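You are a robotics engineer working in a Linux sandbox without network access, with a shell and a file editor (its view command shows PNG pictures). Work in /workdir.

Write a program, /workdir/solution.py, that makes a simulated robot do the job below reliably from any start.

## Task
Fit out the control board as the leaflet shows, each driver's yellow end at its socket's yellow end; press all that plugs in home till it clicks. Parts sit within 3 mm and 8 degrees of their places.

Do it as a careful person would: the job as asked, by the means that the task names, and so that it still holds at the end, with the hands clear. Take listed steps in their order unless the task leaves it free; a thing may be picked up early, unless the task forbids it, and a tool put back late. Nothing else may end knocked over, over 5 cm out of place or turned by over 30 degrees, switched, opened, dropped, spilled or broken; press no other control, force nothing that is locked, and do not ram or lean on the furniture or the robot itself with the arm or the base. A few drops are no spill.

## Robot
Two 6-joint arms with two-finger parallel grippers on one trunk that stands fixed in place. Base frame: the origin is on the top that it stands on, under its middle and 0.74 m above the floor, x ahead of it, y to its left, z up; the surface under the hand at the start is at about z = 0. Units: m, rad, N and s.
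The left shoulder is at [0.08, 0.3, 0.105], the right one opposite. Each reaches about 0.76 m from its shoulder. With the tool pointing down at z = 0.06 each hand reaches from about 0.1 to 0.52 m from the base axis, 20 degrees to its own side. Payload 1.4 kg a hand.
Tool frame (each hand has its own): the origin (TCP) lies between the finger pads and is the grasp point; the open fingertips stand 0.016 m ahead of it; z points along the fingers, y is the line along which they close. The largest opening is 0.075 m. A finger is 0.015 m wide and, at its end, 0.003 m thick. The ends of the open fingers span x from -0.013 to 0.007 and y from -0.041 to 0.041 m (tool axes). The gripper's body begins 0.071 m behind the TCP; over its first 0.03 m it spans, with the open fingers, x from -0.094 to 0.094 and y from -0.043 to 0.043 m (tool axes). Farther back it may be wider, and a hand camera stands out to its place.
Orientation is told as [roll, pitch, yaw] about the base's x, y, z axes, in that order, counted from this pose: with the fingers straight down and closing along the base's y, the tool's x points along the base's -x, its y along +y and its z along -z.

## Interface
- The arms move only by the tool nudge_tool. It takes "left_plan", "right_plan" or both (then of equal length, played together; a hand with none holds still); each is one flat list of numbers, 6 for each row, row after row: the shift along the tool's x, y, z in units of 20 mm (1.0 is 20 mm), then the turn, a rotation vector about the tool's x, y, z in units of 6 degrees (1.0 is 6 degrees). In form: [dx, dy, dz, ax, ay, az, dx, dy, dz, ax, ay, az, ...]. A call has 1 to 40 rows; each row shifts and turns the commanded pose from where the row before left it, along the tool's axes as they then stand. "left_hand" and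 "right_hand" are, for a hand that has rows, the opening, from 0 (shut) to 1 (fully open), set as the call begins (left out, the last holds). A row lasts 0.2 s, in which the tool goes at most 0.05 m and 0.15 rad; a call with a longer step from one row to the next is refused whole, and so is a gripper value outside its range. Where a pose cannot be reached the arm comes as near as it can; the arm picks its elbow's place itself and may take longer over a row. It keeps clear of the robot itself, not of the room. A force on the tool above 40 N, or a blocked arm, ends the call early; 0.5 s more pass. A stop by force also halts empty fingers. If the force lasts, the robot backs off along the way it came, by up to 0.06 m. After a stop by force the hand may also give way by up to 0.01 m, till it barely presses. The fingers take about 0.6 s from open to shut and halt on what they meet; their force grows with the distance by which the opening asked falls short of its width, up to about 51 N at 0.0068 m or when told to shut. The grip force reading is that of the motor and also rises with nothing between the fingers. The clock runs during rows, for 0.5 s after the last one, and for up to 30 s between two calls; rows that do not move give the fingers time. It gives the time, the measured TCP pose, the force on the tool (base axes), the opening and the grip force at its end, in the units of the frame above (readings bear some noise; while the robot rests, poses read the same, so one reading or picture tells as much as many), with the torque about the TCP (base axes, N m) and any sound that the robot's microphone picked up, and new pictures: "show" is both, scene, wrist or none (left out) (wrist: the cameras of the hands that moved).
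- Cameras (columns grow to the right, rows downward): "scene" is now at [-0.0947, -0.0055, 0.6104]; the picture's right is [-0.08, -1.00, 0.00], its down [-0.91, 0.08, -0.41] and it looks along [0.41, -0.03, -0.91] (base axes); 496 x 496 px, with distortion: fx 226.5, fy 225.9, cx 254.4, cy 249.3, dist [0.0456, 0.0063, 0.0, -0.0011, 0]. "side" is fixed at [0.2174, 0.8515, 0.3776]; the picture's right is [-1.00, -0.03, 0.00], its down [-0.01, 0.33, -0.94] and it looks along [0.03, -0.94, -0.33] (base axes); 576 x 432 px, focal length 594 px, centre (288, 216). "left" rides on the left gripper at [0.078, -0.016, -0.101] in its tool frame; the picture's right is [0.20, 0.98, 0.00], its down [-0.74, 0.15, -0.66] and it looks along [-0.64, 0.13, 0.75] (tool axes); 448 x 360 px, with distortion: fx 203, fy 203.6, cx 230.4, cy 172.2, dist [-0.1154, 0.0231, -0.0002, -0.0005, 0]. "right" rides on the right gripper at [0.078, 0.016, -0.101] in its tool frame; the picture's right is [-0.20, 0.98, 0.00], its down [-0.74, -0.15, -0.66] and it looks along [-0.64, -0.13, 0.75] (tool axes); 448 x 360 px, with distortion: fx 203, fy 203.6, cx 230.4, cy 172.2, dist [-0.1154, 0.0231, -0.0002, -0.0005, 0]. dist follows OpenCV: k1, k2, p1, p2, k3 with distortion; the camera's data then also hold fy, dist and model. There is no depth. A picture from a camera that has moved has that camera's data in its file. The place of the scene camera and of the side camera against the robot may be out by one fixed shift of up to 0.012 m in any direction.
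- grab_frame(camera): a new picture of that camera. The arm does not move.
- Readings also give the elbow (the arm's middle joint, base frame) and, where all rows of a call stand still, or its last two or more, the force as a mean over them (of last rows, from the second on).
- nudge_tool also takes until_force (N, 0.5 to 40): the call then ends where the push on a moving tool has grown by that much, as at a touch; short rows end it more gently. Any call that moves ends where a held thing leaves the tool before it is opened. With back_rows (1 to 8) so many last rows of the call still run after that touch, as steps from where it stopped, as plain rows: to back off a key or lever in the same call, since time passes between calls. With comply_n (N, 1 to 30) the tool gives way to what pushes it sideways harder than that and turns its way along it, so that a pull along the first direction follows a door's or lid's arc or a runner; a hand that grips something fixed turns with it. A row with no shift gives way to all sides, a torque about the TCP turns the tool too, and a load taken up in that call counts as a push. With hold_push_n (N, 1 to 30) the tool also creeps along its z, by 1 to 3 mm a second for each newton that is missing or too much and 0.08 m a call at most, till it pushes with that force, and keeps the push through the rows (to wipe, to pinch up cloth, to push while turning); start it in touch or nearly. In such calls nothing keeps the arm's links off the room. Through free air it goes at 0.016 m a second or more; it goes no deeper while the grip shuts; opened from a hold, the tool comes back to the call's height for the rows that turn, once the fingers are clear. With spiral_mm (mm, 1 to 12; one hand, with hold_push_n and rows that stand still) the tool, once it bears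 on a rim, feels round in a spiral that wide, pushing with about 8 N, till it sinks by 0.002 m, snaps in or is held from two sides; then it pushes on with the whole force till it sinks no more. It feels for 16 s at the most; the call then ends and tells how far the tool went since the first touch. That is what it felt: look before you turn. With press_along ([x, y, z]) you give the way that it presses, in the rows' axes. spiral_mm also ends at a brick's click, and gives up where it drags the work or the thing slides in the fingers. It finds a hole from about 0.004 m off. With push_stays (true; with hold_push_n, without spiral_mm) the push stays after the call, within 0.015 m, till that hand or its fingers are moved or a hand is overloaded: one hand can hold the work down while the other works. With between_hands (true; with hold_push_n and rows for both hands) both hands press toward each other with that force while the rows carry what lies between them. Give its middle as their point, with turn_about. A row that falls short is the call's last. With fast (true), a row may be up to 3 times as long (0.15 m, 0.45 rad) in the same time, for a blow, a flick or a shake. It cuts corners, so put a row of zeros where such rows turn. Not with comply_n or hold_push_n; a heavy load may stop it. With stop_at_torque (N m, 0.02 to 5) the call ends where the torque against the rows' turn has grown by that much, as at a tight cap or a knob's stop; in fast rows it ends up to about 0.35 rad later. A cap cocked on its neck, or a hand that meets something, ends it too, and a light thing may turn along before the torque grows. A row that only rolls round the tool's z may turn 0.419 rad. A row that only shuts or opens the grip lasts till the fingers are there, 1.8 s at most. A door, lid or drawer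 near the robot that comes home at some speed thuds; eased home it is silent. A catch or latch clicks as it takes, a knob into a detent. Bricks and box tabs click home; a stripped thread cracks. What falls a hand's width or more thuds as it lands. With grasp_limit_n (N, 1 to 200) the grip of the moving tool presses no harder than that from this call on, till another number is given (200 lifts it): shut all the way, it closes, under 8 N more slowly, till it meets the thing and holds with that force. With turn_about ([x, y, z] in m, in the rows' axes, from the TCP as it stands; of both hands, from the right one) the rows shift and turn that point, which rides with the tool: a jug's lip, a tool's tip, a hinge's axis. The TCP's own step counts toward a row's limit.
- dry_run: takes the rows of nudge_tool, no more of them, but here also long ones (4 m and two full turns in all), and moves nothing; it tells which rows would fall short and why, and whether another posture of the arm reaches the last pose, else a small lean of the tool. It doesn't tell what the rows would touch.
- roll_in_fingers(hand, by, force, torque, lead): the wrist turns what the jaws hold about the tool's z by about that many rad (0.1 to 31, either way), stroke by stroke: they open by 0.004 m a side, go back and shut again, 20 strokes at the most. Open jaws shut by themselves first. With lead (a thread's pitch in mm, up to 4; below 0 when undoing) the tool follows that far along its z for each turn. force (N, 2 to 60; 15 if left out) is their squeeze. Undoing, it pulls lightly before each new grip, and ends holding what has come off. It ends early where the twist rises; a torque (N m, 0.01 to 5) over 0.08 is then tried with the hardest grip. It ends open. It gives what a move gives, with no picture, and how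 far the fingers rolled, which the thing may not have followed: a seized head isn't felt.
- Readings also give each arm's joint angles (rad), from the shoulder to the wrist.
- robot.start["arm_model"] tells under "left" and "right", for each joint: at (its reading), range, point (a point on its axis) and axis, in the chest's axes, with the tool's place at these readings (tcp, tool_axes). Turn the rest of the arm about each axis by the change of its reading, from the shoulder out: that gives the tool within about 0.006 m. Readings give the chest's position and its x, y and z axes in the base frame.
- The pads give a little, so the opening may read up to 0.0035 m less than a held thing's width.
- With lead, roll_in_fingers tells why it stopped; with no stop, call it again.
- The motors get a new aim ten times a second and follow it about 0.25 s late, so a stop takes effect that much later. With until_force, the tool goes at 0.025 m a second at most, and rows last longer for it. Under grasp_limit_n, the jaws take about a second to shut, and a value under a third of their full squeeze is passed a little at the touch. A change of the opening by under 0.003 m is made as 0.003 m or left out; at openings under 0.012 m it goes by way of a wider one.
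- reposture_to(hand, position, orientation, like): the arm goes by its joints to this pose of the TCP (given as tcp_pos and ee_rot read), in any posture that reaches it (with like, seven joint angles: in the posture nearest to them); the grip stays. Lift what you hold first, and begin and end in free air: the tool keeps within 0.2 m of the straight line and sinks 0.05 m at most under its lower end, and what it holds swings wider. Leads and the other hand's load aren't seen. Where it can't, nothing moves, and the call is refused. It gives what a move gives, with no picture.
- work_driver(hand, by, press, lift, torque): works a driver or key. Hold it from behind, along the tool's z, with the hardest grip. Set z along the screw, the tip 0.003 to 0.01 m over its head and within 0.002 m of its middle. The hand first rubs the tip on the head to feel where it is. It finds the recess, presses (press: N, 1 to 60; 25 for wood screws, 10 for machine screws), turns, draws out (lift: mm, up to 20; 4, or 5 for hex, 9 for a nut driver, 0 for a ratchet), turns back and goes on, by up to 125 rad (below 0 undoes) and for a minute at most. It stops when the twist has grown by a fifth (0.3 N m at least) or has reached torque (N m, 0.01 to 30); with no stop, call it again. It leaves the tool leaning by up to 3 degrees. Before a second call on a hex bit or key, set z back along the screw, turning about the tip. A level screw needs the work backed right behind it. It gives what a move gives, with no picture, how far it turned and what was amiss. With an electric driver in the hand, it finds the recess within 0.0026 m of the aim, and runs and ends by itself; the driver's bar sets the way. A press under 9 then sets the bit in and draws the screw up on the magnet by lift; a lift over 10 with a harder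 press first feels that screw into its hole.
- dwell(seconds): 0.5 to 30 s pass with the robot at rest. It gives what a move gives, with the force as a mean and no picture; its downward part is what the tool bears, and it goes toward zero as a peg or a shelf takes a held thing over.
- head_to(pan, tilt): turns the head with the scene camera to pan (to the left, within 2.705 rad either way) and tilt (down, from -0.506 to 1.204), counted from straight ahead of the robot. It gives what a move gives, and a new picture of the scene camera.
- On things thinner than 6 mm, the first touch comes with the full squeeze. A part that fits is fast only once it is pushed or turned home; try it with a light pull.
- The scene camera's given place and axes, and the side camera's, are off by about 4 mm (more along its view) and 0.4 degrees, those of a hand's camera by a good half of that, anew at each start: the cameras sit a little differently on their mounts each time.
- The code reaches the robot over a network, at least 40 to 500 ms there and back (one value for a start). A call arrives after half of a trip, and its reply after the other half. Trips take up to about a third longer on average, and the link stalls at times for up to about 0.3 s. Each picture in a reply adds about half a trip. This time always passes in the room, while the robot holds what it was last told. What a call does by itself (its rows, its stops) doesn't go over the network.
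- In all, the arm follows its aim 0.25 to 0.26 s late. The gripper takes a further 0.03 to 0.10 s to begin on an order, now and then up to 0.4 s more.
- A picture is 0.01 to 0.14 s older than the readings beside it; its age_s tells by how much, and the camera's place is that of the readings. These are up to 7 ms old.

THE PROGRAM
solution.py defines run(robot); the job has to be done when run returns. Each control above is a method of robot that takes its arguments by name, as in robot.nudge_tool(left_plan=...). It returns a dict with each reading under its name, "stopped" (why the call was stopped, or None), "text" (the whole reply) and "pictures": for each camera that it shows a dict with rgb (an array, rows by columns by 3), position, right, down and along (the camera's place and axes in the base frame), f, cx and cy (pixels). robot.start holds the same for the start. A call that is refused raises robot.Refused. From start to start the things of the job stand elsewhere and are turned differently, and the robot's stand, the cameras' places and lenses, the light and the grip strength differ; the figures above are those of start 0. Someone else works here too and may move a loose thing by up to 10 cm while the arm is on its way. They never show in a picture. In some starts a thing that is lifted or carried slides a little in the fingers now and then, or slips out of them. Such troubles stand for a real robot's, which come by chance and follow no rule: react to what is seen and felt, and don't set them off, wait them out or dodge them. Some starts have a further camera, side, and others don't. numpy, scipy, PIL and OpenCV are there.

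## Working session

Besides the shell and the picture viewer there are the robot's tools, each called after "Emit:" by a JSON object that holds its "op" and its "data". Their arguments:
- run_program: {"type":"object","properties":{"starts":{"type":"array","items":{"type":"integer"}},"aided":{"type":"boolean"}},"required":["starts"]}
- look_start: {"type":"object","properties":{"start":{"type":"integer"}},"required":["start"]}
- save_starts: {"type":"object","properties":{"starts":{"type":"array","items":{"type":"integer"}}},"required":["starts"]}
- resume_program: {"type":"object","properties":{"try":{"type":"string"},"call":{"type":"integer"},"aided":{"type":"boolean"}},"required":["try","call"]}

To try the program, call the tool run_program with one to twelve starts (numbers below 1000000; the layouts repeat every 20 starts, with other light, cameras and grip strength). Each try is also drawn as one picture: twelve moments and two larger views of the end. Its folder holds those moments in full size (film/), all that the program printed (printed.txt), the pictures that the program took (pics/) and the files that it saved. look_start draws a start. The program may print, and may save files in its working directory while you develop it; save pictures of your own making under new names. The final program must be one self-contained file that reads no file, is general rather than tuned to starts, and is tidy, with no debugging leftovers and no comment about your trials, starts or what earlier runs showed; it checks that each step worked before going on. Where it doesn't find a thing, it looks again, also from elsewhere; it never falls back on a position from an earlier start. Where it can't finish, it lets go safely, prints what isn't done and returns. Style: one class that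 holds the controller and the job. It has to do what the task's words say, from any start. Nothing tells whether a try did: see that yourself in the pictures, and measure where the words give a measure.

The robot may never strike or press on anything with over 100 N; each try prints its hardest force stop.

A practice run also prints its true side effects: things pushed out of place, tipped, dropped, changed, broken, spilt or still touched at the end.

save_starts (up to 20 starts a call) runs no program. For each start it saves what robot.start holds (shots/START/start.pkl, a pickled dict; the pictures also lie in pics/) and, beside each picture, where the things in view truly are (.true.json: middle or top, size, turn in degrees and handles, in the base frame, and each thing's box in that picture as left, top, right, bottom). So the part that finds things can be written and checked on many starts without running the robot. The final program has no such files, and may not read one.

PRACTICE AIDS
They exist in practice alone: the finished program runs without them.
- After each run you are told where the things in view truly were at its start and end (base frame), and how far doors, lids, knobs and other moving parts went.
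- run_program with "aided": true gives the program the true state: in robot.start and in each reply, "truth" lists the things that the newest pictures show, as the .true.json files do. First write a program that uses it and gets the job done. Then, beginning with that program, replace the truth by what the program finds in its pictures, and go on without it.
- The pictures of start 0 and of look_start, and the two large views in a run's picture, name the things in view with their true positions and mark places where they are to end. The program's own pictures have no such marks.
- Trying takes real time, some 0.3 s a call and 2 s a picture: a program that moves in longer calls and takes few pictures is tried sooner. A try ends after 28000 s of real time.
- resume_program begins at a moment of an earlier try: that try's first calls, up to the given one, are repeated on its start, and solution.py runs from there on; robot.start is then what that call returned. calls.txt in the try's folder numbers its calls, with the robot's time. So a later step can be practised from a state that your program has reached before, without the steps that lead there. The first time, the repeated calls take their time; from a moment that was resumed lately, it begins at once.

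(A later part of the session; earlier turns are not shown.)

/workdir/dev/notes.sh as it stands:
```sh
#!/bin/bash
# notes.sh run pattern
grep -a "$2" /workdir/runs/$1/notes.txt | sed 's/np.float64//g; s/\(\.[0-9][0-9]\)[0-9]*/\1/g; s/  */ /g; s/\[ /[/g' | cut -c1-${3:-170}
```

```bash
cd /workdir/dev; for s in 43 50 51 60 64; do echo == $s; ./notes.sh 024_start$s 'LEAN\|FEEL\|FELT\|press\|SEAT\|END\|SETB' 150; done
```

```text
== 43
354 138 press left 7 [9.77 -1.4 -0.15] [0.87 -2.86 -0.03 -5.71 -2.07 1.46] 
356 140 FEEL lag 11.64 up 1.0
358 141 LEAN [-2.5 0. 0. ] [0. 0. -4.] at [-2.09 -0.77 -2.51] [0.08 1.19 -0.01] [-1.3 0.3 3.6] 
359 142 LEAN [-2.5 2. 0. ] [0. 0. -4.] at [-2.12 -0.59 -2.53] [0.06 1.21 -0.01] [-0.5 -0.3 4.2] 
361 143 LEAN [-2.5 4. 0. ] [0. 0. -4.] at [-2.07 -0.43 -2.46] [0.06 1.19 -0.01] [0.5 -0.7 4.6] 
362 144 LEAN [-2.5 6. 0. ] [0. 0. -4.] at [-1.61 2.25 -2.83] [0.05 1.16 0.01] [1.6 -1.3 4.5] 
363 145 LEAN [-2.5 8. 0. ] [0. 0. -4.] at [-1.83 3.28 -2.76] [0.05 1.16 0.03] [1.7 -1.5 3.9] 
364 146 LEAN [-2.5 10. 0. ] [0. 0. -4.] at [-1.46 5.06 -2.89] [0.06 1.18 0.03] [0.9 -1.3 3.9] 
365 147 LEAN [-2.5 8. 0. ] [0. 0. -4.] at [-1.46 4.86 -2.89] [0.06 1.18 0.03] [-0.9 0.1 4.4] 
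366 148 LEAN [-2.5 6. 0. ] [0. 0. -4.] at [-1.46 4.86 -2.89] [0.06 1.18 0.03] [-1.1 -0.3 2.8] 
368 149 LEAN [-2.5 4. 0. ] [0. 0. -4.] at [-1.5 4.8 -2.81] [0.06 1.16 0.03] [-0.8 0.4 3.2] 
369 150 LEAN [-2.5 2. 0. ] [0. 0. -4.] at [-1.62 3.95 -2.72] [0.06 1.16 0.03] [0.1 0.7 3.5] 
370 151 LEAN [-2.5 0. 0. ] [0. 0. -4.] at [-1.77 3.18 -2.63] [0.07 1.16 0.01] [-1. 0.5 4. ] 
371 152 LEAN [-2.5 -2. 0. ] [0. 0. -4.] at [-1.9 2.93 -2.65] [0.05 1.16 0.01] [-0.5 1.4 4. ] 
372 153 LEAN [-2.5 -4. 0. ] [0. 0. -4.] at [-2.06 0.38 -2.46] [0.08 1.15 -0.03] [-1. 1.4 3.3] 
374 154 LEAN [-2.5 -6. 0. ] [0. 0. -4.] at [-2.37 -2.04 -2.36] [0.09 1.17 -0.07] [-1.1 1.3 4.4] 
375 155 LEAN [-2.5 -8. 0. ] [0. 0. -4.] at [-2.51 -2.54 -2.69] [0.09 1.15 -0.05] [0.1 1.2 3.6] 
376 156 LEAN [-2.5 -10. 0. ] [0. 0. -4.] at [-2.63 -3.11 -2.6 ] [0.09 1.15 -0.05] [-0. 1.5 2.8] 
377 157 LEAN [-2.5 -12. 0. ] [0. 0. -4.] at [-2.93 -4.72 -2.61] [0.11 1.15 -0.08] [0.3 1. 4.3] 
378 158 LEAN [-2.5 -10. 0. ] [0. 0. -4.] at [-2.93 -4.72 -2.61] [0.11 1.15 -0.08] [-0.1 -0. 4.1] 
380 159 LEAN [-2.5 -8. 0. ] [0. 0. -4.] at [-2.93 -4.62 -2.61] [0.11 1.15 -0.08] [1.1 0.3 4.6] 
381 160 LEAN [-2.5 -6. 0. ] [0. 0. -4.] at [-2.83 -4.62 -2.71] [0.11 1.15 -0.08] [0.59 -0.4 5.4 ] 
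382 161 LEAN [-2.5 -4. 0. ] [0. 0. -4.] at [-2.94 -4.52 -2.61] [0.11 1.15 -0.08] [0.7 -1.3 3.9] 
383 162 LEAN [-2.5 -2. 0. ] [0. 0. -4.] at [-2.85 -4.4 -2.73] [0.09 1.14 -0.07] [0.9 -1.2 3.6] 
384 163 LEAN [-2.5 0. 0. ] [0. 0. -4.] at [-2.77 -4.4 -2.84] [0.05 1.15 -0.03] [3.79 -3.51 6.7 ] 
386 164 LEAN [-2.5 2. 0. ] [0. 0. -4.] at [-2.87 -4.09 -2.75] [0.05 1.14 -0.02] [0.1 -2.6 3.8] 
387 165 LEAN [-2.5 4. 0. ] [0. 0. -4.] at [-2.51 -3.65 -3.08] [0.05 1.13 -0.03] [-1.6 -3.6 2.6] 
388 166 LEAN [-2.5 6. 0. ] [0. 0. -4.] at [-2.57 -3.81 -3.29] [0.03 1.14 -0.03] [0.2 -5.4 4.2] 
389 167 LEAN [-2.5 8. 0. ] [0. 0. -4.] at [-2.57 -3.71 -3.29] [0.03 1.14 -0.03] [0.2 -7. 4.69] 
390 168 LEAN [-2.57 -0.71 0. ] [1. 0. -4.] at [-2.24 -4.14 -3.29] [0.03 1.13 -0.01] [-0.7 -0.3 3.8] 
391 169 LEAN [-2.24 -7.14 0. ] [1.5 0. -4. ] at [-1.78 -5.88 -3.31] [0.07 1.11 -0.04] [-1.7 -0.3 3.3] 
393 170 LEAN [-1.78 -2.88 0. ] [2. 0. -4.] at [-1.37 -5.76 -3.31] [0.08 1.13 -0.03] [-1. -0. 3.4] 
394 171 LEAN [-1.37 -8.76 0. ] [2.5 0. -4. ] at [-0.7 -6.19 -3.21] [0.05 1.14 -0.01] [-1.2 1.3 2.7] 
395 172 LEAN [-0.7 -3.19 0. ] [3. 0. -4.] at [3.26 -6.47 -3.43] [-0. 1.13 0.11] [-1. 0.1 3.9] 
396 173 LEAN [3.26 -9.47 0. ] [3. 0. -4.] at [3.65 -6.85 -3.36] [0.07 1.12 0.04] [-2.9 3.5 2.4] 
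398 174 LEAN [3.65 -6.85 -0. ] [1. 0. -6.] at [3.94 -6.4 -4.26] [0.12 -0.05 -0.1 ] [1.39 -0.5 6.4 ] 
399 175 FELT [4.29 -6.62 -2.53]
402 176 press right 8 [-8.96 -0.14 0.48] [2.06 0.58 0. 7.61 -8.87 -3.3 ] 
404 177 press right 13 [-14.2 -0.85 -0.06] [3.6 1.13 0.19 8.48 -11.7 -7.17] 
406 179 SEAT [4.62 -8.19 10.54 16.78 -0.16 -11.24] 10.62
413 185 FEEL lag 11.61 up 1.0
415 186 LEAN [-2.5 0. 0. ] [0. 0. -4.] at [-2.24 1.87 -2.38] [0.16 1.14 -0.06] [3.49 -1.41 6.7 ] 
416 187 LEAN [-2.5 2. 0. ] [0. 0. -4.] at [-2.25 2.4 -2.42] [0.15 1.13 -0.08] [0.5 -0.6 4.3] 
418 188 LEAN [-2.5 4. 0. ] [0. 0. -4.] at [-2.02 4.22 -2.49] [0.11 1.09 -0.04] [1.3 -1. 5. ] 
419 189 LEAN [-2.5 6. 0. ] [0. 0. -4.] at [-2.27 6.42 -3.27] [0.15 1.08 -0.03] [1. -1.8 2.8] 
420 190 LEAN [-2.5 4. 0. ] [0. 0. -4.] at [-2.27 6.32 -3.26] [0.15 1.08 -0.03] [0.6 -0.2 3. ] 
421 191 LEAN [-2.5 2. 0. ] [0. 0. -4.] at [-2.27 6.32 -3.16] [0.15 1.08 -0.03] [-0.1 0.3 1.6] 
422 192 LEAN [-2.5 0. 0. ] [0. 0. -4.] at [-1.94 5.86 -3.6 ] [0.16 1.09 -0.05] [-0.9 1.5 2.5] 
423 193 LEAN [-2.5 -2. 0. ] [0. 0. -4.] at [-2.04 5.76 -3.49] [0.16 1.09 -0.05] [0.2 0.8 3.7] 
425 194 LEAN [-2.5 -4. 0. ] [0. 0. -4.] at [-2.04 5.66 -3.49] [0.16 1.09 -0.05] [-1.1 3.9 3.3] 
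426 195 LEAN [-2.5 -6. 0. ] [0. 0. -4.] at [-2.14 5.56 -3.39] [0.16 1.09 -0.05] [-0.5 4.8 3.1] 
427 196 LEAN [-2.5 -8. 0. ] [0. 0. -4.] at [-2.14 5.56 -3.39] [0.16 1.09 -0.05] [-1.4 4.8 3.1] 
428 197 LEAN [-2.14 8.56 0. ] [1. 0. -4.] at [-0.58 6.71 -3.83] [0.16 1.1 0. ] [-0.7 -3.6 3. ] 
429 198 LEAN [-0.58 3.71 0. ] [1.5 0. -4. ] at [1.01 6.31 -5.53] [0.19 1.06 -0. ] [-4.4 0.6 1.8] 
431 199 LEAN [1.01 6.31 -0. ] [1. 0. -6.] at [1.22 6.43 -7.07] [0.2 -0.12 -0.12] [-0.71 -1.8 5.7 ] 
432 200 FELT [1.19 5.94 -4.12]
435 201 press right 8 [-6.34 1.79 -1.74] [5.23 0.77 0.37 4.34 -16.51 -11.41] 
437 202 press right 13 [-10.92 1.78 -1.83] [11.38 0.69 -0.02 7.51 -37.29 -20.09] snap
443 206 END memory stick True True [0.8 6.29 -0.71 32.52 -21.85 -12.34]
== 50
422 191 press right 7 [7.65 -0.35 -0.59] [1.07 0.23 -0.26 0.91 -0.53 3.98] 
423 193 FEEL lag 15.74 up 1.0
425 194 LEAN [-2.5 0. 0. ] [0. 0. -4.] at [-2.4 1.99 -1.08] [0.08 1.23 -0. ] [-2.1 0.1 5.3] 
426 195 LEAN [-2.5 2. 0. ] [0. 0. -4.] at [-2.16 3.72 -2.71] [0.1 1.26 0.03] [3.6 -0.3 3.5] 
427 196 LEAN [-2.5 0. 0. ] [0. 0. -4.] at [-2.04 3.3 -2.41] [0.11 1.26 0.01] [-1.1 0.2 4.2] 
428 197 LEAN [-2.5 -2. 0. ] [0. 0. -4.] at [-1.84 2.87 -2.01] [0.11 1.28 0.03] [1.8 2.6 2.8] 
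429 198 LEAN [-2.5 -4. 0. ] [0. 0. -4.] at [-1.84 2.77 -2.32] [0.11 1.28 0.03] [1.3 2.7 4.4] 
430 199 LEAN [-2.5 -6. 0. ] [0. 0. -4.] at [-1.84 2.77 -2.21] [0.11 1.28 0.03] [0.5 3.3 3.6] 
432 200 LEAN [-2.5 -8. 0. ] [0. 0. -4.] at [-1.72 2.77 -2.13] [0.12 1.26 0.03] [1. 3.9 3.2] 
433 201 LEAN [-2.5 -10. 0. ] [0. 0. -4.] at [-1.91 2.43 -2.45] [0.14 1.27 0.06] [1.4 3.69 4.5 ] 
434 202 LEAN [-2.5 -12. 0. ] [0. 0. -4.] at [-1.88 2.48 -2.48] [0.19 1.27 0.06] [1.4 4.7 4. ] 
435 203 LEAN [-2.5 -14. 0. ] [0. 0. -4.] at [-1.81 2.58 -2.04] [0.32 1.29 0.06] [1.3 4.99 5.4 ] 
436 204 LEAN [-1.81 5.58 0. ] [1. 0. -4.] at [-0.29 3.75 -2.53] [0.05 1.29 0.07] [-2.5 0.3 3.1] 
437 205 LEAN [-0.29 0.75 0. ] [1.5 0. -4. ] at [0.63 3.14 -2.63] [0.07 1.31 0.05] [-5.6 0.7 3.3] 
438 206 LEAN [0.63 6.14 0. ] [2. 0. -4.] at [0.98 4.42 -3.44] [0.06 1.31 0. ] [1.2 -0. 1.6] 
439 207 LEAN [0.98 1.42 0. ] [2.5 0. -4. ] at [0.96 3.73 -2.86] [0.09 1.3 0.05] [-0.3 1.1 2.3] 
440 208 LEAN [0.96 6.73 0. ] [3. 0. -4.] at [1.56 4.55 -3.15] [0.07 1.3 0.01] [0.7 0.6 1.9] 
441 209 LEAN [1.56 1.55 0. ] [3. 0. -4.] at [1.16 3.66 -2.95] [0.06 1.31 -0.01] [-1.3 1.3 2.9] 
443 210 LEAN [1.16 3.66 -0. ] [1. 0. -6.] at [1.04 4.12 -6.17] [0.23 0.22 -0.05] [0.5 1.3 4.7] 
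444 211 FELT [0.75 3.69 -4.63]
446 212 press left 8 [-7.5 -1.5 -0.44] [3.39 0.04 0.57 -4.22 -9.05 14.9 ] 
448 213 press left 13 [-11.36 -1.6 0.29] [5.75 0.17 0.66 -7.57 -15.21 22.97] 
450 215 SEAT [0.95 2.32 6.35 21.93 35.82 -7.27] 6.75
454 216 press left 10 [-11.27 2.87 0.13] [2.86 -0.15 0.46 -5.33 -5.3 12.51] 
456 217 press left 14 [-14.19 -0.41 -0.2 ] [4.38 -0.06 0.6 -6.1 -7.3 19.28] 
457 218 press left 18 [-14.67 -1.19 -0.2 ] [10.42 -1.11 0.8 -17.97 -22.5 28.71] 
462 220 press left 10 [-11.38 -0.23 -0.07] [3.77 0.4 0.47 -1.24 -6.08 9.58] snap
467 224 END memory stick True True [2.78 2.6 -0.91 30.21 64.53 6.36]
== 51
299 135 press right 7 [-0.13 -8.74 -0.29] [0.49 -1.6 -0.96 -6.76 4.17 -4.75] 
300 137 FEEL lag 10.47 up -1.0
302 138 LEAN [-2.5 0. 0. ] [0. 0. -4.] at [-2.14 -0.98 -2.16] [-0.15 1.16 0.02] [0.35 1. 4.3 ] 
303 139 LEAN [-2.5 2. 0. ] [0. 0. -4.] at [-2.03 -0.72 -2.02] [-0.13 1.18 0.03] [-2.44 0.8 4.73] 
304 140 LEAN [-2.5 4. 0. ] [0. 0. -4.] at [-2.15 -0.84 -2.12] [-0.13 1.18 0.01] [-0.06 -1.1 3.2 ] 
305 141 LEAN [-2.5 6. 0. ] [0. 0. -4.] at [-2.15 -0.54 -2.11] [-0.13 1.18 0.01] [0.45 -2.6 4.5 ] 
306 142 LEAN [-2.5 8. 0. ] [0. 0. -4.] at [-2.22 0.45 -2.03] [-0.15 1.18 0.02] [1.85 -0.8 4.28] 
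307 143 LEAN [-2.5 10. 0. ] [0. 0. -4.] at [-2.49 1.64 -2.13] [-0.17 1.18 0.02] [0.94 -1.6 3.79] 
308 144 LEAN [-2.5 12. 0. ] [0. 0. -4.] at [-2.35 3.91 -1.93] [-0.17 1.18 0.02] [-0.15 -1. 4.7 ] 
309 145 LEAN [-2.5 10. 0. ] [0. 0. -4.] at [-2.35 3.81 -1.93] [-0.17 1.18 0.02] [-0.35 -1.4 4.6 ] 
310 146 LEAN [-2.5 8. 0. ] [0. 0. -4.] at [-2.35 3.71 -1.93] [-0.17 1.18 0.02] [1.25 0.7 4.49] 
311 147 LEAN [-2.5 6. 0. ] [0. 0. -4.] at [-2.45 3.61 -2.02] [-0.17 1.18 0.02] [-0.25 0.1 4.6 ] 
312 148 LEAN [-2.5 4. 0. ] [0. 0. -4.] at [-2.38 3.58 -2. ] [-0.16 1.17 -0. ] [0.45 0.4 4.7 ] 
313 149 LEAN [-2.5 2. 0. ] [0. 0. -4.] at [-2.29 2.76 -2.2 ] [-0.16 1.18 0.01] [0.13 1.5 2.7 ] 
314 150 LEAN [-2.5 0. 0. ] [0. 0. -4.] at [-2.6 2.14 -1.89] [-0.15 1.18 0.03] [-0.05 1.2 4.4 ] 
315 151 LEAN [-2.5 -2. 0. ] [0. 0. -4.] at [-2.82 0.41 -1.86] [-0.13 1.19 0.06] [-0.14 1.7 4.8 ] 
316 152 LEAN [-2.5 -4. 0. ] [0. 0. -4.] at [-2.85 -0.7 -1.87] [-0.13 1.17 0.08] [0.74 0.4 3.79] 
317 153 LEAN [-2.5 -6. 0. ] [0. 0. -4.] at [-3.35 -2.03 -1.84] [-0.11 1.18 0.09] [0.05 3.1 3.9 ] 
318 154 LEAN [-2.5 -8. 0. ] [0. 0. -4.] at [-2.89 -3.8 -2.57] [-0.15 1.19 0.08] [0.75 3.4 4.19] 
319 155 LEAN [-2.5 -6. 0. ] [0. 0. -4.] at [-2.89 -3.8 -2.57] [-0.15 1.19 0.08] [1.05 3.2 3.99] 
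320 156 LEAN [-2.5 -4. 0. ] [0. 0. -4.] at [-2.64 -3.51 -3.08] [-0.15 1.19 0.06] [-0.16 1.4 3.5 ] 
321 157 LEAN [-2.5 -2. 0. ] [0. 0. -4.] at [-2.16 -3.34 -3.9 ] [-0.18 1.2 0.03] [-0.36 0.9 3.5 ] 
322 158 LEAN [-2.5 0. 0. ] [0. 0. -4.] at [-1.94 -3.47 -4.61] [-0.22 1.22 0.02] [-0.07 -0.7 3. ] 
323 159 LEAN [-2.5 2. 0. ] [0. 0. -4.] at [-1.87 -3.31 -4.92] [-0.23 1.21 -0.01] [0.24 -1.6 3.8 ] 
324 160 LEAN [-2.5 4. 0. ] [0. 0. -4.] at [-1.94 -3.02 -5.3 ] [-0.23 1.23 -0.01] [0.34 -2.3 3.4 ] 
325 161 LEAN [-1.94 -3.02 -0. ] [1. 0. -6.] at [-1.18 -4.07 -7.13] [-0.24 0.07 -0. ] [-0.45 0.3 4.71] 
326 162 FELT [-1.61 -3.29 -5.39]
329 163 press left 8 [-1.04 8.74 -1.82] [0.29 -3. 0.76 -13.05 -3.23 -0.77] 
331 164 press left 13 [-0.36 10.46 -2.65] [0.59 -9.26 1.31 -36.05 -5.88 -4.38] snap
336 168 END memory stick True True [-1.57 -3.33 0.67 -37.8 2.23 2.21]
== 60
346 145 press right 7 [-2.84 -7.9 -0.22] [-1.26 -2.51 -1.78 -9.46 9.51 3.34] 
348 147 FEEL lag 10.84 up -1.0
349 148 LEAN [-2.5 0. 0. ] [0. 0. -4.] at [-0.68 -2.76 -3.02] [-0.18 1.21 -0.01] [-0.03 0.4 3.23] 
350 149 LEAN [-2.5 2. 0. ] [0. 0. -4.] at [-0.58 -2.52 -3.24] [-0.19 1.2 -0. ] [0.51 -2.2 3.5 ] 
352 150 LEAN [-2.5 4. 0. ] [0. 0. -4.] at [-0.59 -2.53 -3.58] [-0.19 1.2 -0. ] [0.54 -1.5 3.4 ] 
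353 151 LEAN [-2.5 6. 0. ] [0. 0. -4.] at [-0.4 -2.54 -4.06] [-0.24 1.21 -0.03] [0.5 -2.8 5.27] 
354 152 LEAN [-2.5 8. 0. ] [0. 0. -4.] at [-0.43 -2.33 -5.04] [-0.34 1.23 -0.02] [-2.22 -5.5 3.2 ] 
355 153 LEAN [-2.5 10. 0. ] [0. 0. -4.] at [-0.44 -2.14 -5.41] [-0.34 1.21 -0.02] [-1.32 -6.6 8.17] 
356 154 LEAN [-2.5 8. 0. ] [0. 0. -4.] at [-0.5 -2.35 -5.2 ] [-0.34 1.23 -0.02] [-0.75 -3.3 3.85] 
358 155 LEAN [-2.5 6. 0. ] [0. 0. -4.] at [-0.5 -2.45 -5.2 ] [-0.34 1.23 -0.02] [-0.16 -1.8 3.29] 
359 156 LEAN [-2.5 4. 0. ] [0. 0. -4.] at [-0.41 -2.46 -5.23] [-0.34 1.21 -0.02] [0.08 -1.3 3.89] 
360 157 LEAN [-2.5 2. 0. ] [0. 0. -4.] at [-0.5 -2.67 -5.24] [-0.34 1.24 -0.02] [-0.1 1. 3.1] 
361 158 LEAN [-2.5 0. 0. ] [0. 0. -4.] at [-0.53 -2.77 -5.14] [-0.34 1.24 -0.02] [0.28 1.8 2.17] 
362 159 LEAN [-2.5 -2. 0. ] [0. 0. -4.] at [-0.54 -2.78 -4.84] [-0.32 1.24 -0.01] [0.05 3.8 0.54] 
364 160 LEAN [-2.5 -4. 0. ] [0. 0. -4.] at [-0.54 -3.02 -4.77] [-0.26 1.21 -0.04] [0.07 4.3 1.17] 
365 161 LEAN [-2.5 -6. 0. ] [0. 0. -4.] at [0.14 -3.32 -3.4 ] [-0.13 1.2 0. ] [-0.91 5.4 0.25] 
366 162 LEAN [-2.5 -8. 0. ] [0. 0. -4.] at [0.67 -3.17 -2.7 ] [-0.05 1.2 -0.01] [0.83 6.1 0.36] 
367 163 LEAN [-2.5 -10. 0. ] [0. 0. -4.] at [0.67 -3.41 -1.36] [0.03 1.18 -0.02] [1.87 7.9 0.04] 
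368 164 LEAN [-2.5 -12. 0. ] [0. 0. -4.] at [1.75 -3.38 0.12] [0.12 1.17 -0.07] [1.32 6. 0.82] 
370 165 LEAN [-2.5 -14. 0. ] [0. 0. -4.] at [3.01 -3.54 1.73] [0.22 1.13 -0.08] [1.7 8.4 0.62] 
371 166 LEAN [-2.5 -12. 0. ] [0. 0. -4.] at [3.2 -3.54 1.47] [0.22 1.13 -0.08] [1.54 7.1 0.78] 
372 167 LEAN [-2.5 -10. 0. ] [0. 0. -4.] at [3.62 -3.36 1.48] [0.22 1.13 -0.09] [-0.3 4.9 1.68] 
373 168 LEAN [-2.5 -8. 0. ] [0. 0. -4.] at [3.68 -3.28 1.41] [0.22 1.15 -0.11] [1.53 2.8 1.51] 
374 169 LEAN [-2.5 -6. 0. ] [0. 0. -4.] at [3.68 -3.18 1.41] [0.22 1.15 -0.11] [1.76 1.7 2.83] 
376 170 LEAN [-2.5 -4. 0. ] [0. 0. -4.] at [3.67 -3.12 1.14] [0.17 1.14 -0.12] [1.03 -0.3 3.86] 
377 171 LEAN [-2.5 -2. 0. ] [0. 0. -4.] at [3.71 -2.86 0.72] [0.12 1.16 -0.13] [0.4 -1.2 4.2] 
378 172 LEAN [-2.5 0. 0. ] [0. 0. -4.] at [3.48 -2.81 0.19] [0.08 1.15 -0.15] [-0.14 -3.3 4.97] 
379 173 LEAN [-2.5 2. 0. ] [0. 0. -4.] at [3.47 -2.81 -0.14] [0.06 1.15 -0.15] [0.26 -5. 6.04] 
380 174 LEAN [-2.5 4. 0. ] [0. 0. -4.] at [3.38 -2.92 -0.27] [-0.03 1.13 -0.15] [1.45 -5.8 7.65] 
381 175 LEAN [-2.5 6. 0. ] [0. 0. -4.] at [3.44 -2.63 -0.47] [-0.03 1.13 -0.15] [-0.92 -8.2 8.92] 
383 176 LEAN [-2.5 8. 0. ] [0. 0. -4.] at [3.62 -1.58 -0.76] [-0.08 1.13 -0.14] [0.32 -8.1 9.29] 
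384 177 LEAN [-2.5 10. 0. ] [0. 0. -4.] at [3.66 -1.18 -0.75] [-0.1 1.14 -0.14] [0.61 -8.5 8.34] 
386 178 LEAN [3.66 -1.18 -0. ] [1. 0. -6.] at [4.81 -0.96 -1.5 ] [-0.04 0.02 0.06] [-0.04 0.1 5.32] 
387 179 FELT [4.05 -0.26 -0.58]
389 180 press left 8 [2.29 9.82 -0.15] [-0.05 -1.32 0.47 -5.99 -1.85 1.09] 
391 181 press left 13 [2.08 8.99 -1.72] [-1. -5.68 1.24 -26.34 -2.18 -12.64] snap
396 185 END memory stick True True [4.69 -0.45 8.38 -9.77 8.93 7.07]
== 64
275 118 press left 7 [0.72 6.74 1.25] [0.39 0.51 1.6 -5.9 -2.75 2.16] 
277 121 FEEL lag 8.1 up 1.0
279 122 LEAN [-2.5 0. 0. ] [0. 0. -4.] at [-2.19 0.95 -4.34] [0.25 1.28 0.04] [0.24 0.4 3.7 ] 
280 123 LEAN [-2.5 2. 0. ] [0. 0. -4.] at [-2.28 0.95 -4.23] [0.25 1.28 0.04] [1.13 -1.9 3.59] 
281 124 LEAN [-2.5 4. 0. ] [0. 0. -4.] at [-2.29 1.1 -4.2 ] [0.23 1.28 0.04] [1.21 -3.8 5.9 ] 
282 125 LEAN [-2.5 6. 0. ] [0. 0. -4.] at [-2.21 1.16 -4.19] [0.21 1.28 0.03] [-0.32 -4.2 5.78] 
283 126 LEAN [-2.5 8. 0. ] [0. 0. -4.] at [-2.2 1.56 -4.09] [0.21 1.28 0.03] [0.6 -4.8 3.35] 
284 127 LEAN [-2.5 10. 0. ] [0. 0. -4.] at [-3.31 1.77 -2.8 ] [0.16 1.28 -0.01] [0.03 -6.6 3.62] 
285 128 LEAN [-2.5 8. 0. ] [0. 0. -4.] at [-3.31 1.47 -2.79] [0.16 1.28 -0.01] [0.38 -4.4 3.98] 
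286 129 LEAN [-2.5 6. 0. ] [0. 0. -4.] at [-3.32 1.47 -2.89] [0.16 1.28 -0.01] [-0.5 -4. 5.09] 
287 130 LEAN [-2.5 4. 0. ] [0. 0. -4.] at [-3.32 1.37 -2.89] [0.16 1.28 -0.01] [0.73 -2.4 4.44] 
288 131 LEAN [-2.5 2. 0. ] [0. 0. -4.] at [-3.43 1.27 -2.97] [0.16 1.28 -0.01] [1.08 -1.5 3.19] 
289 132 LEAN [-2.5 0. 0. ] [0. 0. -4.] at [-3.42 1.07 -2.87] [0.16 1.28 -0.01] [0.83 0.3 4.43] 
290 133 LEAN [-2.5 -2. 0. ] [0. 0. -4.] at [-3.31 0.87 -2.79] [0.16 1.28 -0.01] [0.21 0.7 3.5 ] 
291 134 LEAN [-2.5 -4. 0. ] [0. 0. -4.] at [-3.14 0.57 -3.01] [0.16 1.28 -0.01] [-0. 2. 4.23] 
292 135 LEAN [-2.5 -6. 0. ] [0. 0. -4.] at [-3.14 0.37 -3.01] [0.16 1.28 -0.01] [0.67 3.9 3.95] 
293 136 LEAN [-2.5 -8. 0. ] [0. 0. -4.] at [-3.14 0.37 -3.01] [0.16 1.28 -0.01] [1.04 4.6 2.9 ] 
294 137 LEAN [-3.14 3.37 0. ] [1. 0. -4.] at [-2.59 1.35 -2.74] [0.13 1.32 0.04] [-1.85 -4.3 4.75] 
295 138 LEAN [-2.59 -1.65 0. ] [1.5 0. -4. ] at [-0.35 0.75 -4.04] [0.17 1.3 0.14] [-1.88 0.8 3.65] 
296 139 LEAN [-0.35 3.75 0. ] [2. 0. -4.] at [0.2 0.8 -3.36] [0.1 1.3 0.07] [-2.02 -4. 4.17] 
297 140 LEAN [0.2 -2.2 0. ] [2.5 0. -4. ] at [0.12 0.68 -3.74] [0.1 1.32 0.1 ] [-0.8 2.9 0.9] 
298 141 LEAN [0.12 3.68 0. ] [3. 0. -4.] at [1.45 0.85 -2.82] [0.08 1.28 0.05] [-3.93 -2.6 5.9 ] 
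299 142 LEAN [1.45 -2.15 0. ] [3. 0. -4.] at [1.56 0.65 -2.74] [0.08 1.28 0.05] [-4.91 -0.61 4.41] 
300 143 LEAN [1.56 0.65 -0. ] [1. 0. -6.] at [-0.04 0.78 -6.73] [0.24 0.18 -0. ] [-2.47 -0.5 4.62] 
301 144 FELT [-0.68 0.4 -5.18]
304 145 press right 8 [-1.5 -8.4 -1.02] [0.92 3.68 0.4 15.76 -3.71 7.38] 
306 146 press right 13 [-1. -11.13 -0.25] [1.73 7.18 0.66 28.78 -10.62 5.7 ] 
308 148 SEAT [0.9 -0.3 3.05 29.26 28.74 1.08] 3.42
312 149 press right 10 [-1.73 -10.58 -1.29] [1.3 4.34 0.47 15.16 -6.87 2.2 ] snap
317 153 END memory stick True True [1.3 0.01 1.81 34.38 26.49 2.88]
```

View /workdir/runs/024_start56/film.png

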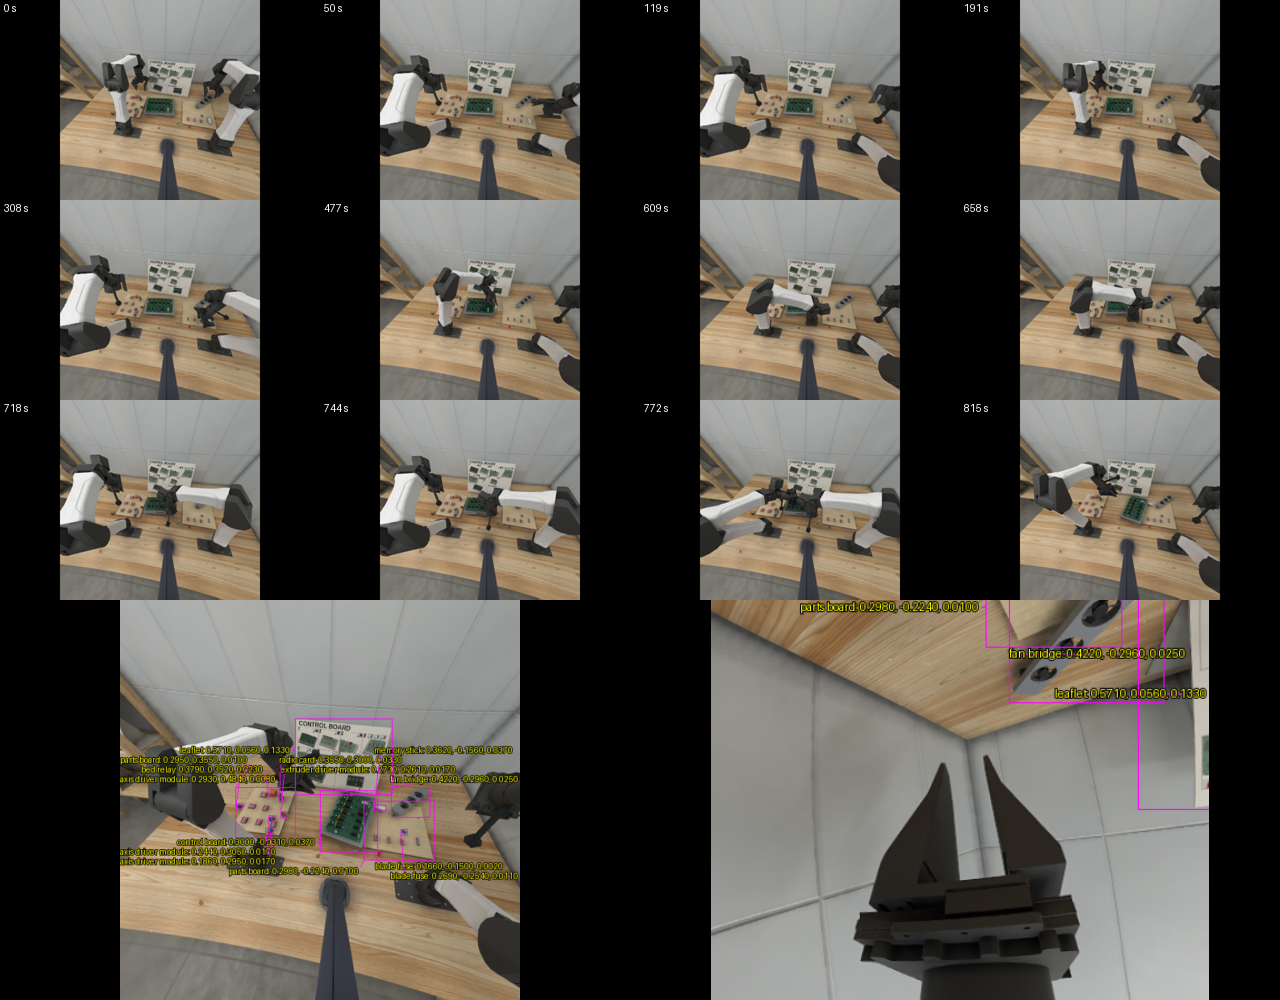

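```bash
cd /workdir/dev; ./notes.sh 024_start56 'PLAN\|FEEL\|FELT\|press\|SEAT\|END\|SETB\|shut\|idea\|part stick\|STEP' 150 | tail -62
```

```text
395 156 part stick left left near True area 787 colour -0.32 values [2.9] miss [-0.04 -0.05 0.23 -12.08 -0.85 3.45] odds -2.49
400 158 part stick left right near True area 2537 colour 0.21 values [2.87] miss [0.74 -0.53 0.8 -7.7 -30.7 -1.34] odds -2.36
406 161 part stick left right near True area 645 colour 0.13 values [2.4] miss [0.34 -1.2 -0.69 -17.46 5.96 0.87] odds -1.29
412 166 part stick left right near True area 856 colour 0.07 values [2.55] miss [-0.02 -0.63 0.31 -21.02 20.47 -2.98] odds -2.19
417 171 part stick left right near True area 861 colour 0.12 values [2.53] miss [0.1 -0.53 -0.01 -29.88 25.02 -1.94] odds -2.29
422 176 shut right 8.1 9.0 58.0 [-0.45 -1.39 0.52]
426 179 part stick right right wide True area 1127 colour -0.4 values [2.42 2.05 2.51] miss [1.5 11.56 0.8 3.78 -7.35 9.54] odds 19.02
431 181 PLAN memory stick 2.55 ['right', 'left'] [0.13 1.14]
439 183 part stick right right near True area 1071 colour 0.22 values [3.74] miss [0.04 1.52 -0.71 -117.02 50.05 2.24] odds -1.83
444 185 part stick right left near True area 831 colour 0.03 values [2.65] miss [-3.94 -0.18 6.71 88.89 116.09 35.58] odds 4.19
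456 193 part stick right left wide True area 518 colour 1.4 values [2.11 2.37 2.38] miss [3.5 7.68 6.14 -15.52 -40.27 2.27] odds 6.35
461 198 part stick right left near True area 652 colour 0.99 values [3.33] miss [0.87 3.03 2.74 25.74 -89.73 95.47] odds 0.07
467 203 shut left 17.0 18.0 57.9 [0.87 -1.07 -0.11]
470 206 part stick left left near True area 2177 colour 1.01 values [3.3] miss [-0.79 1.62 2.44 -31.46 -7.86 -4.58] odds -0.94
472 207 part stick left right near True area 478 colour 0.97 values [2.92] miss [0.52 -0.43 0.07 2.88 12.33 -54.81] odds -2.47
478 208 PLAN memory stick 1.13 ['left'] [1.13]
487 210 part stick left left near True area 2136 colour 0.05 values [3.59] miss [0.17 -0.19 0.31 18.94 4.99 4.02] odds -3.42
492 212 part stick left right near True area 866 colour 0.36 values [2.61] miss [0.22 -0.56 -0.58 -15.34 15.77 -27.74] odds -3.39
495 214 part stick left left near True area 2077 colour 0.99 values [4.09] miss [0.08 -0.09 0.01 8.8 -5.7 1.23] odds -3.8
514 225 press right 7 [5.91 0.61 -1.44] [-0.4 -0.5 -1.29 -2.83 3.88 4.74] 
517 228 FEEL lag 10.59 up 1.0
550 256 FELT [-0.33 1.18 -2.85]
552 257 press left 8 [-7.96 -0.89 -0.34] [2.55 1.27 0.33 6.55 -8.22 -4.23] 
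554 258 press left 13 [-12.61 0.49 -0.81] [4.17 2.07 0.84 11.83 -12.77 -4.28] 
556 260 part stick left left near True area 1689 colour 0.52 values [4.25] miss [0.22 0.01 0.02 9.5 -4.36 -3.54] odds -3.73
556 260 SEAT [-0.15 0.75 7.64 10.49 -11.03 -9.92] 7.78
559 261 press left 10 [-11.3 1.14 -0.56] [2.9 1.37 0.35 12.33 -6.09 1. ] 
561 262 press left 14 [-13.6 -2.06 0.37] [4.02 2. 0.7 12.62 -11.08 2.81] 
563 263 press left 18 [-12.64 -0.87 -4.43] [14.22 -0.69 1.05 3.37 -36.61 -0.55] 
567 265 press left 10 [-10.89 -1.55 0.57] [3.01 0.96 1. 0.55 -9.9 3.57] 
569 266 press left 14 [-14.01 -1.85 0.41] [4.14 1.93 1.15 0.83 -14.79 3.36] 
570 267 press left 18 [-14.76 -2.33 -3.6 ] [11.81 0.13 1.55 -12.02 -29.19 11.97] 
577 273 part stick board left near True area 611 colour 0.36 values [3.1] miss [-0.62 2.19 -0.31 -42.84 0.77 -9.68] odds -0.72
577 273 END memory stick False True [7.45 1.38 -9.54 32.78 1.31 12.46]
582 274 PLAN memory stick 1.11 ['left'] [1.11]
589 279 part stick board left near True area 616 colour 0.07 values [3.32] miss [-0.51 0.81 -0.32 -19.41 4.94 -5.08] odds -1.95
597 285 part stick board left near True area 733 colour -0.1 values [3.16] miss [-0.37 0.3 -0.26 -33.63 5.85 -9.24] odds -2.2
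606 291 part stick board left near False area 753 colour -0.54 values [3.01] miss [0.14 1.17 0.99 -19.44 31.91 -7.26] odds -1.19
606 291 SETBACK the stick is not where it was
627 297 idea [222.5 -2.72 21.95] 2 stick ivory 1423 300 [0.01 -1. 0.04]
627 297 PLAN memory stick 2.51 ['left'] [2.51]
644 302 part stick None left near True area 612 colour 0.45 values [3.26] miss [2.08 -2.61 -0.5 11.94 22.55 17.79] odds -1.25
653 308 part stick None left wide False area 648 colour -0.35 values [2.97 2.98] miss [-1.05 -1.6 -11.5 -39.33 8.9 5.46] odds 1.15
653 308 SETBACK the stick is not where it was
676 315 idea [220.11 -2.52 22.27] 2 stick ivory 1445 559 [0.04 1. 0.02]
676 315 PLAN memory stick 3.44 ['right'] [3.44]
688 318 part stick None right near True area 880 colour 1.22 values [3.73] miss [0.45 1.8 0.02 28.83 -1.91 30.01] odds -1.66
694 323 part stick None right near True area 1051 colour 0.88 values [3.43] miss [0.1 0.37 -0.76 7.63 19.09 9.2 ] odds -3.36
699 328 part stick None right near True area 1037 colour 0.81 values [3.42] miss [-0.11 0.39 0.25 15.07 -1.98 -5.28] odds -3.21
705 333 shut right 17.0 18.0 58.3 [0.1 0.3 -1.23]
708 336 SETBACK the control board has been moved
710 338 PLAN memory stick 3.57 ['right'] [3.57]
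718 341 part stick right right near True area 1332 colour -0.13 values [3.35] miss [0.08 0.29 0.24 122.81 -27. -16.46] odds -1.4
729 349 SETBACK the control board has been moved
732 351 PLAN memory stick 3.48 ['right'] [3.48]
743 355 part stick right right near True area 1273 colour 0.35 values [3.56] miss [-0.06 -0.19 0.02 127.04 -28.82 -13.69] odds -2.27
748 358 SETBACK the control board has been moved
753 360 PLAN memory stick 5.44 ['right'] [5.44]
766 364 part stick right right near True area 1229 colour -0.15 values [3.6] miss [-0.31 -0.57 -0.24 198.22 -50.36 -24.53] odds -0.27
772 367 SETBACK the control board has been moved
804 381 idea [360.01 -153.45 39.04] 2 stick ivory -134 -134 [-0.42 -0.7 0.58]
815 386 SETBACK the control board has been moved
```

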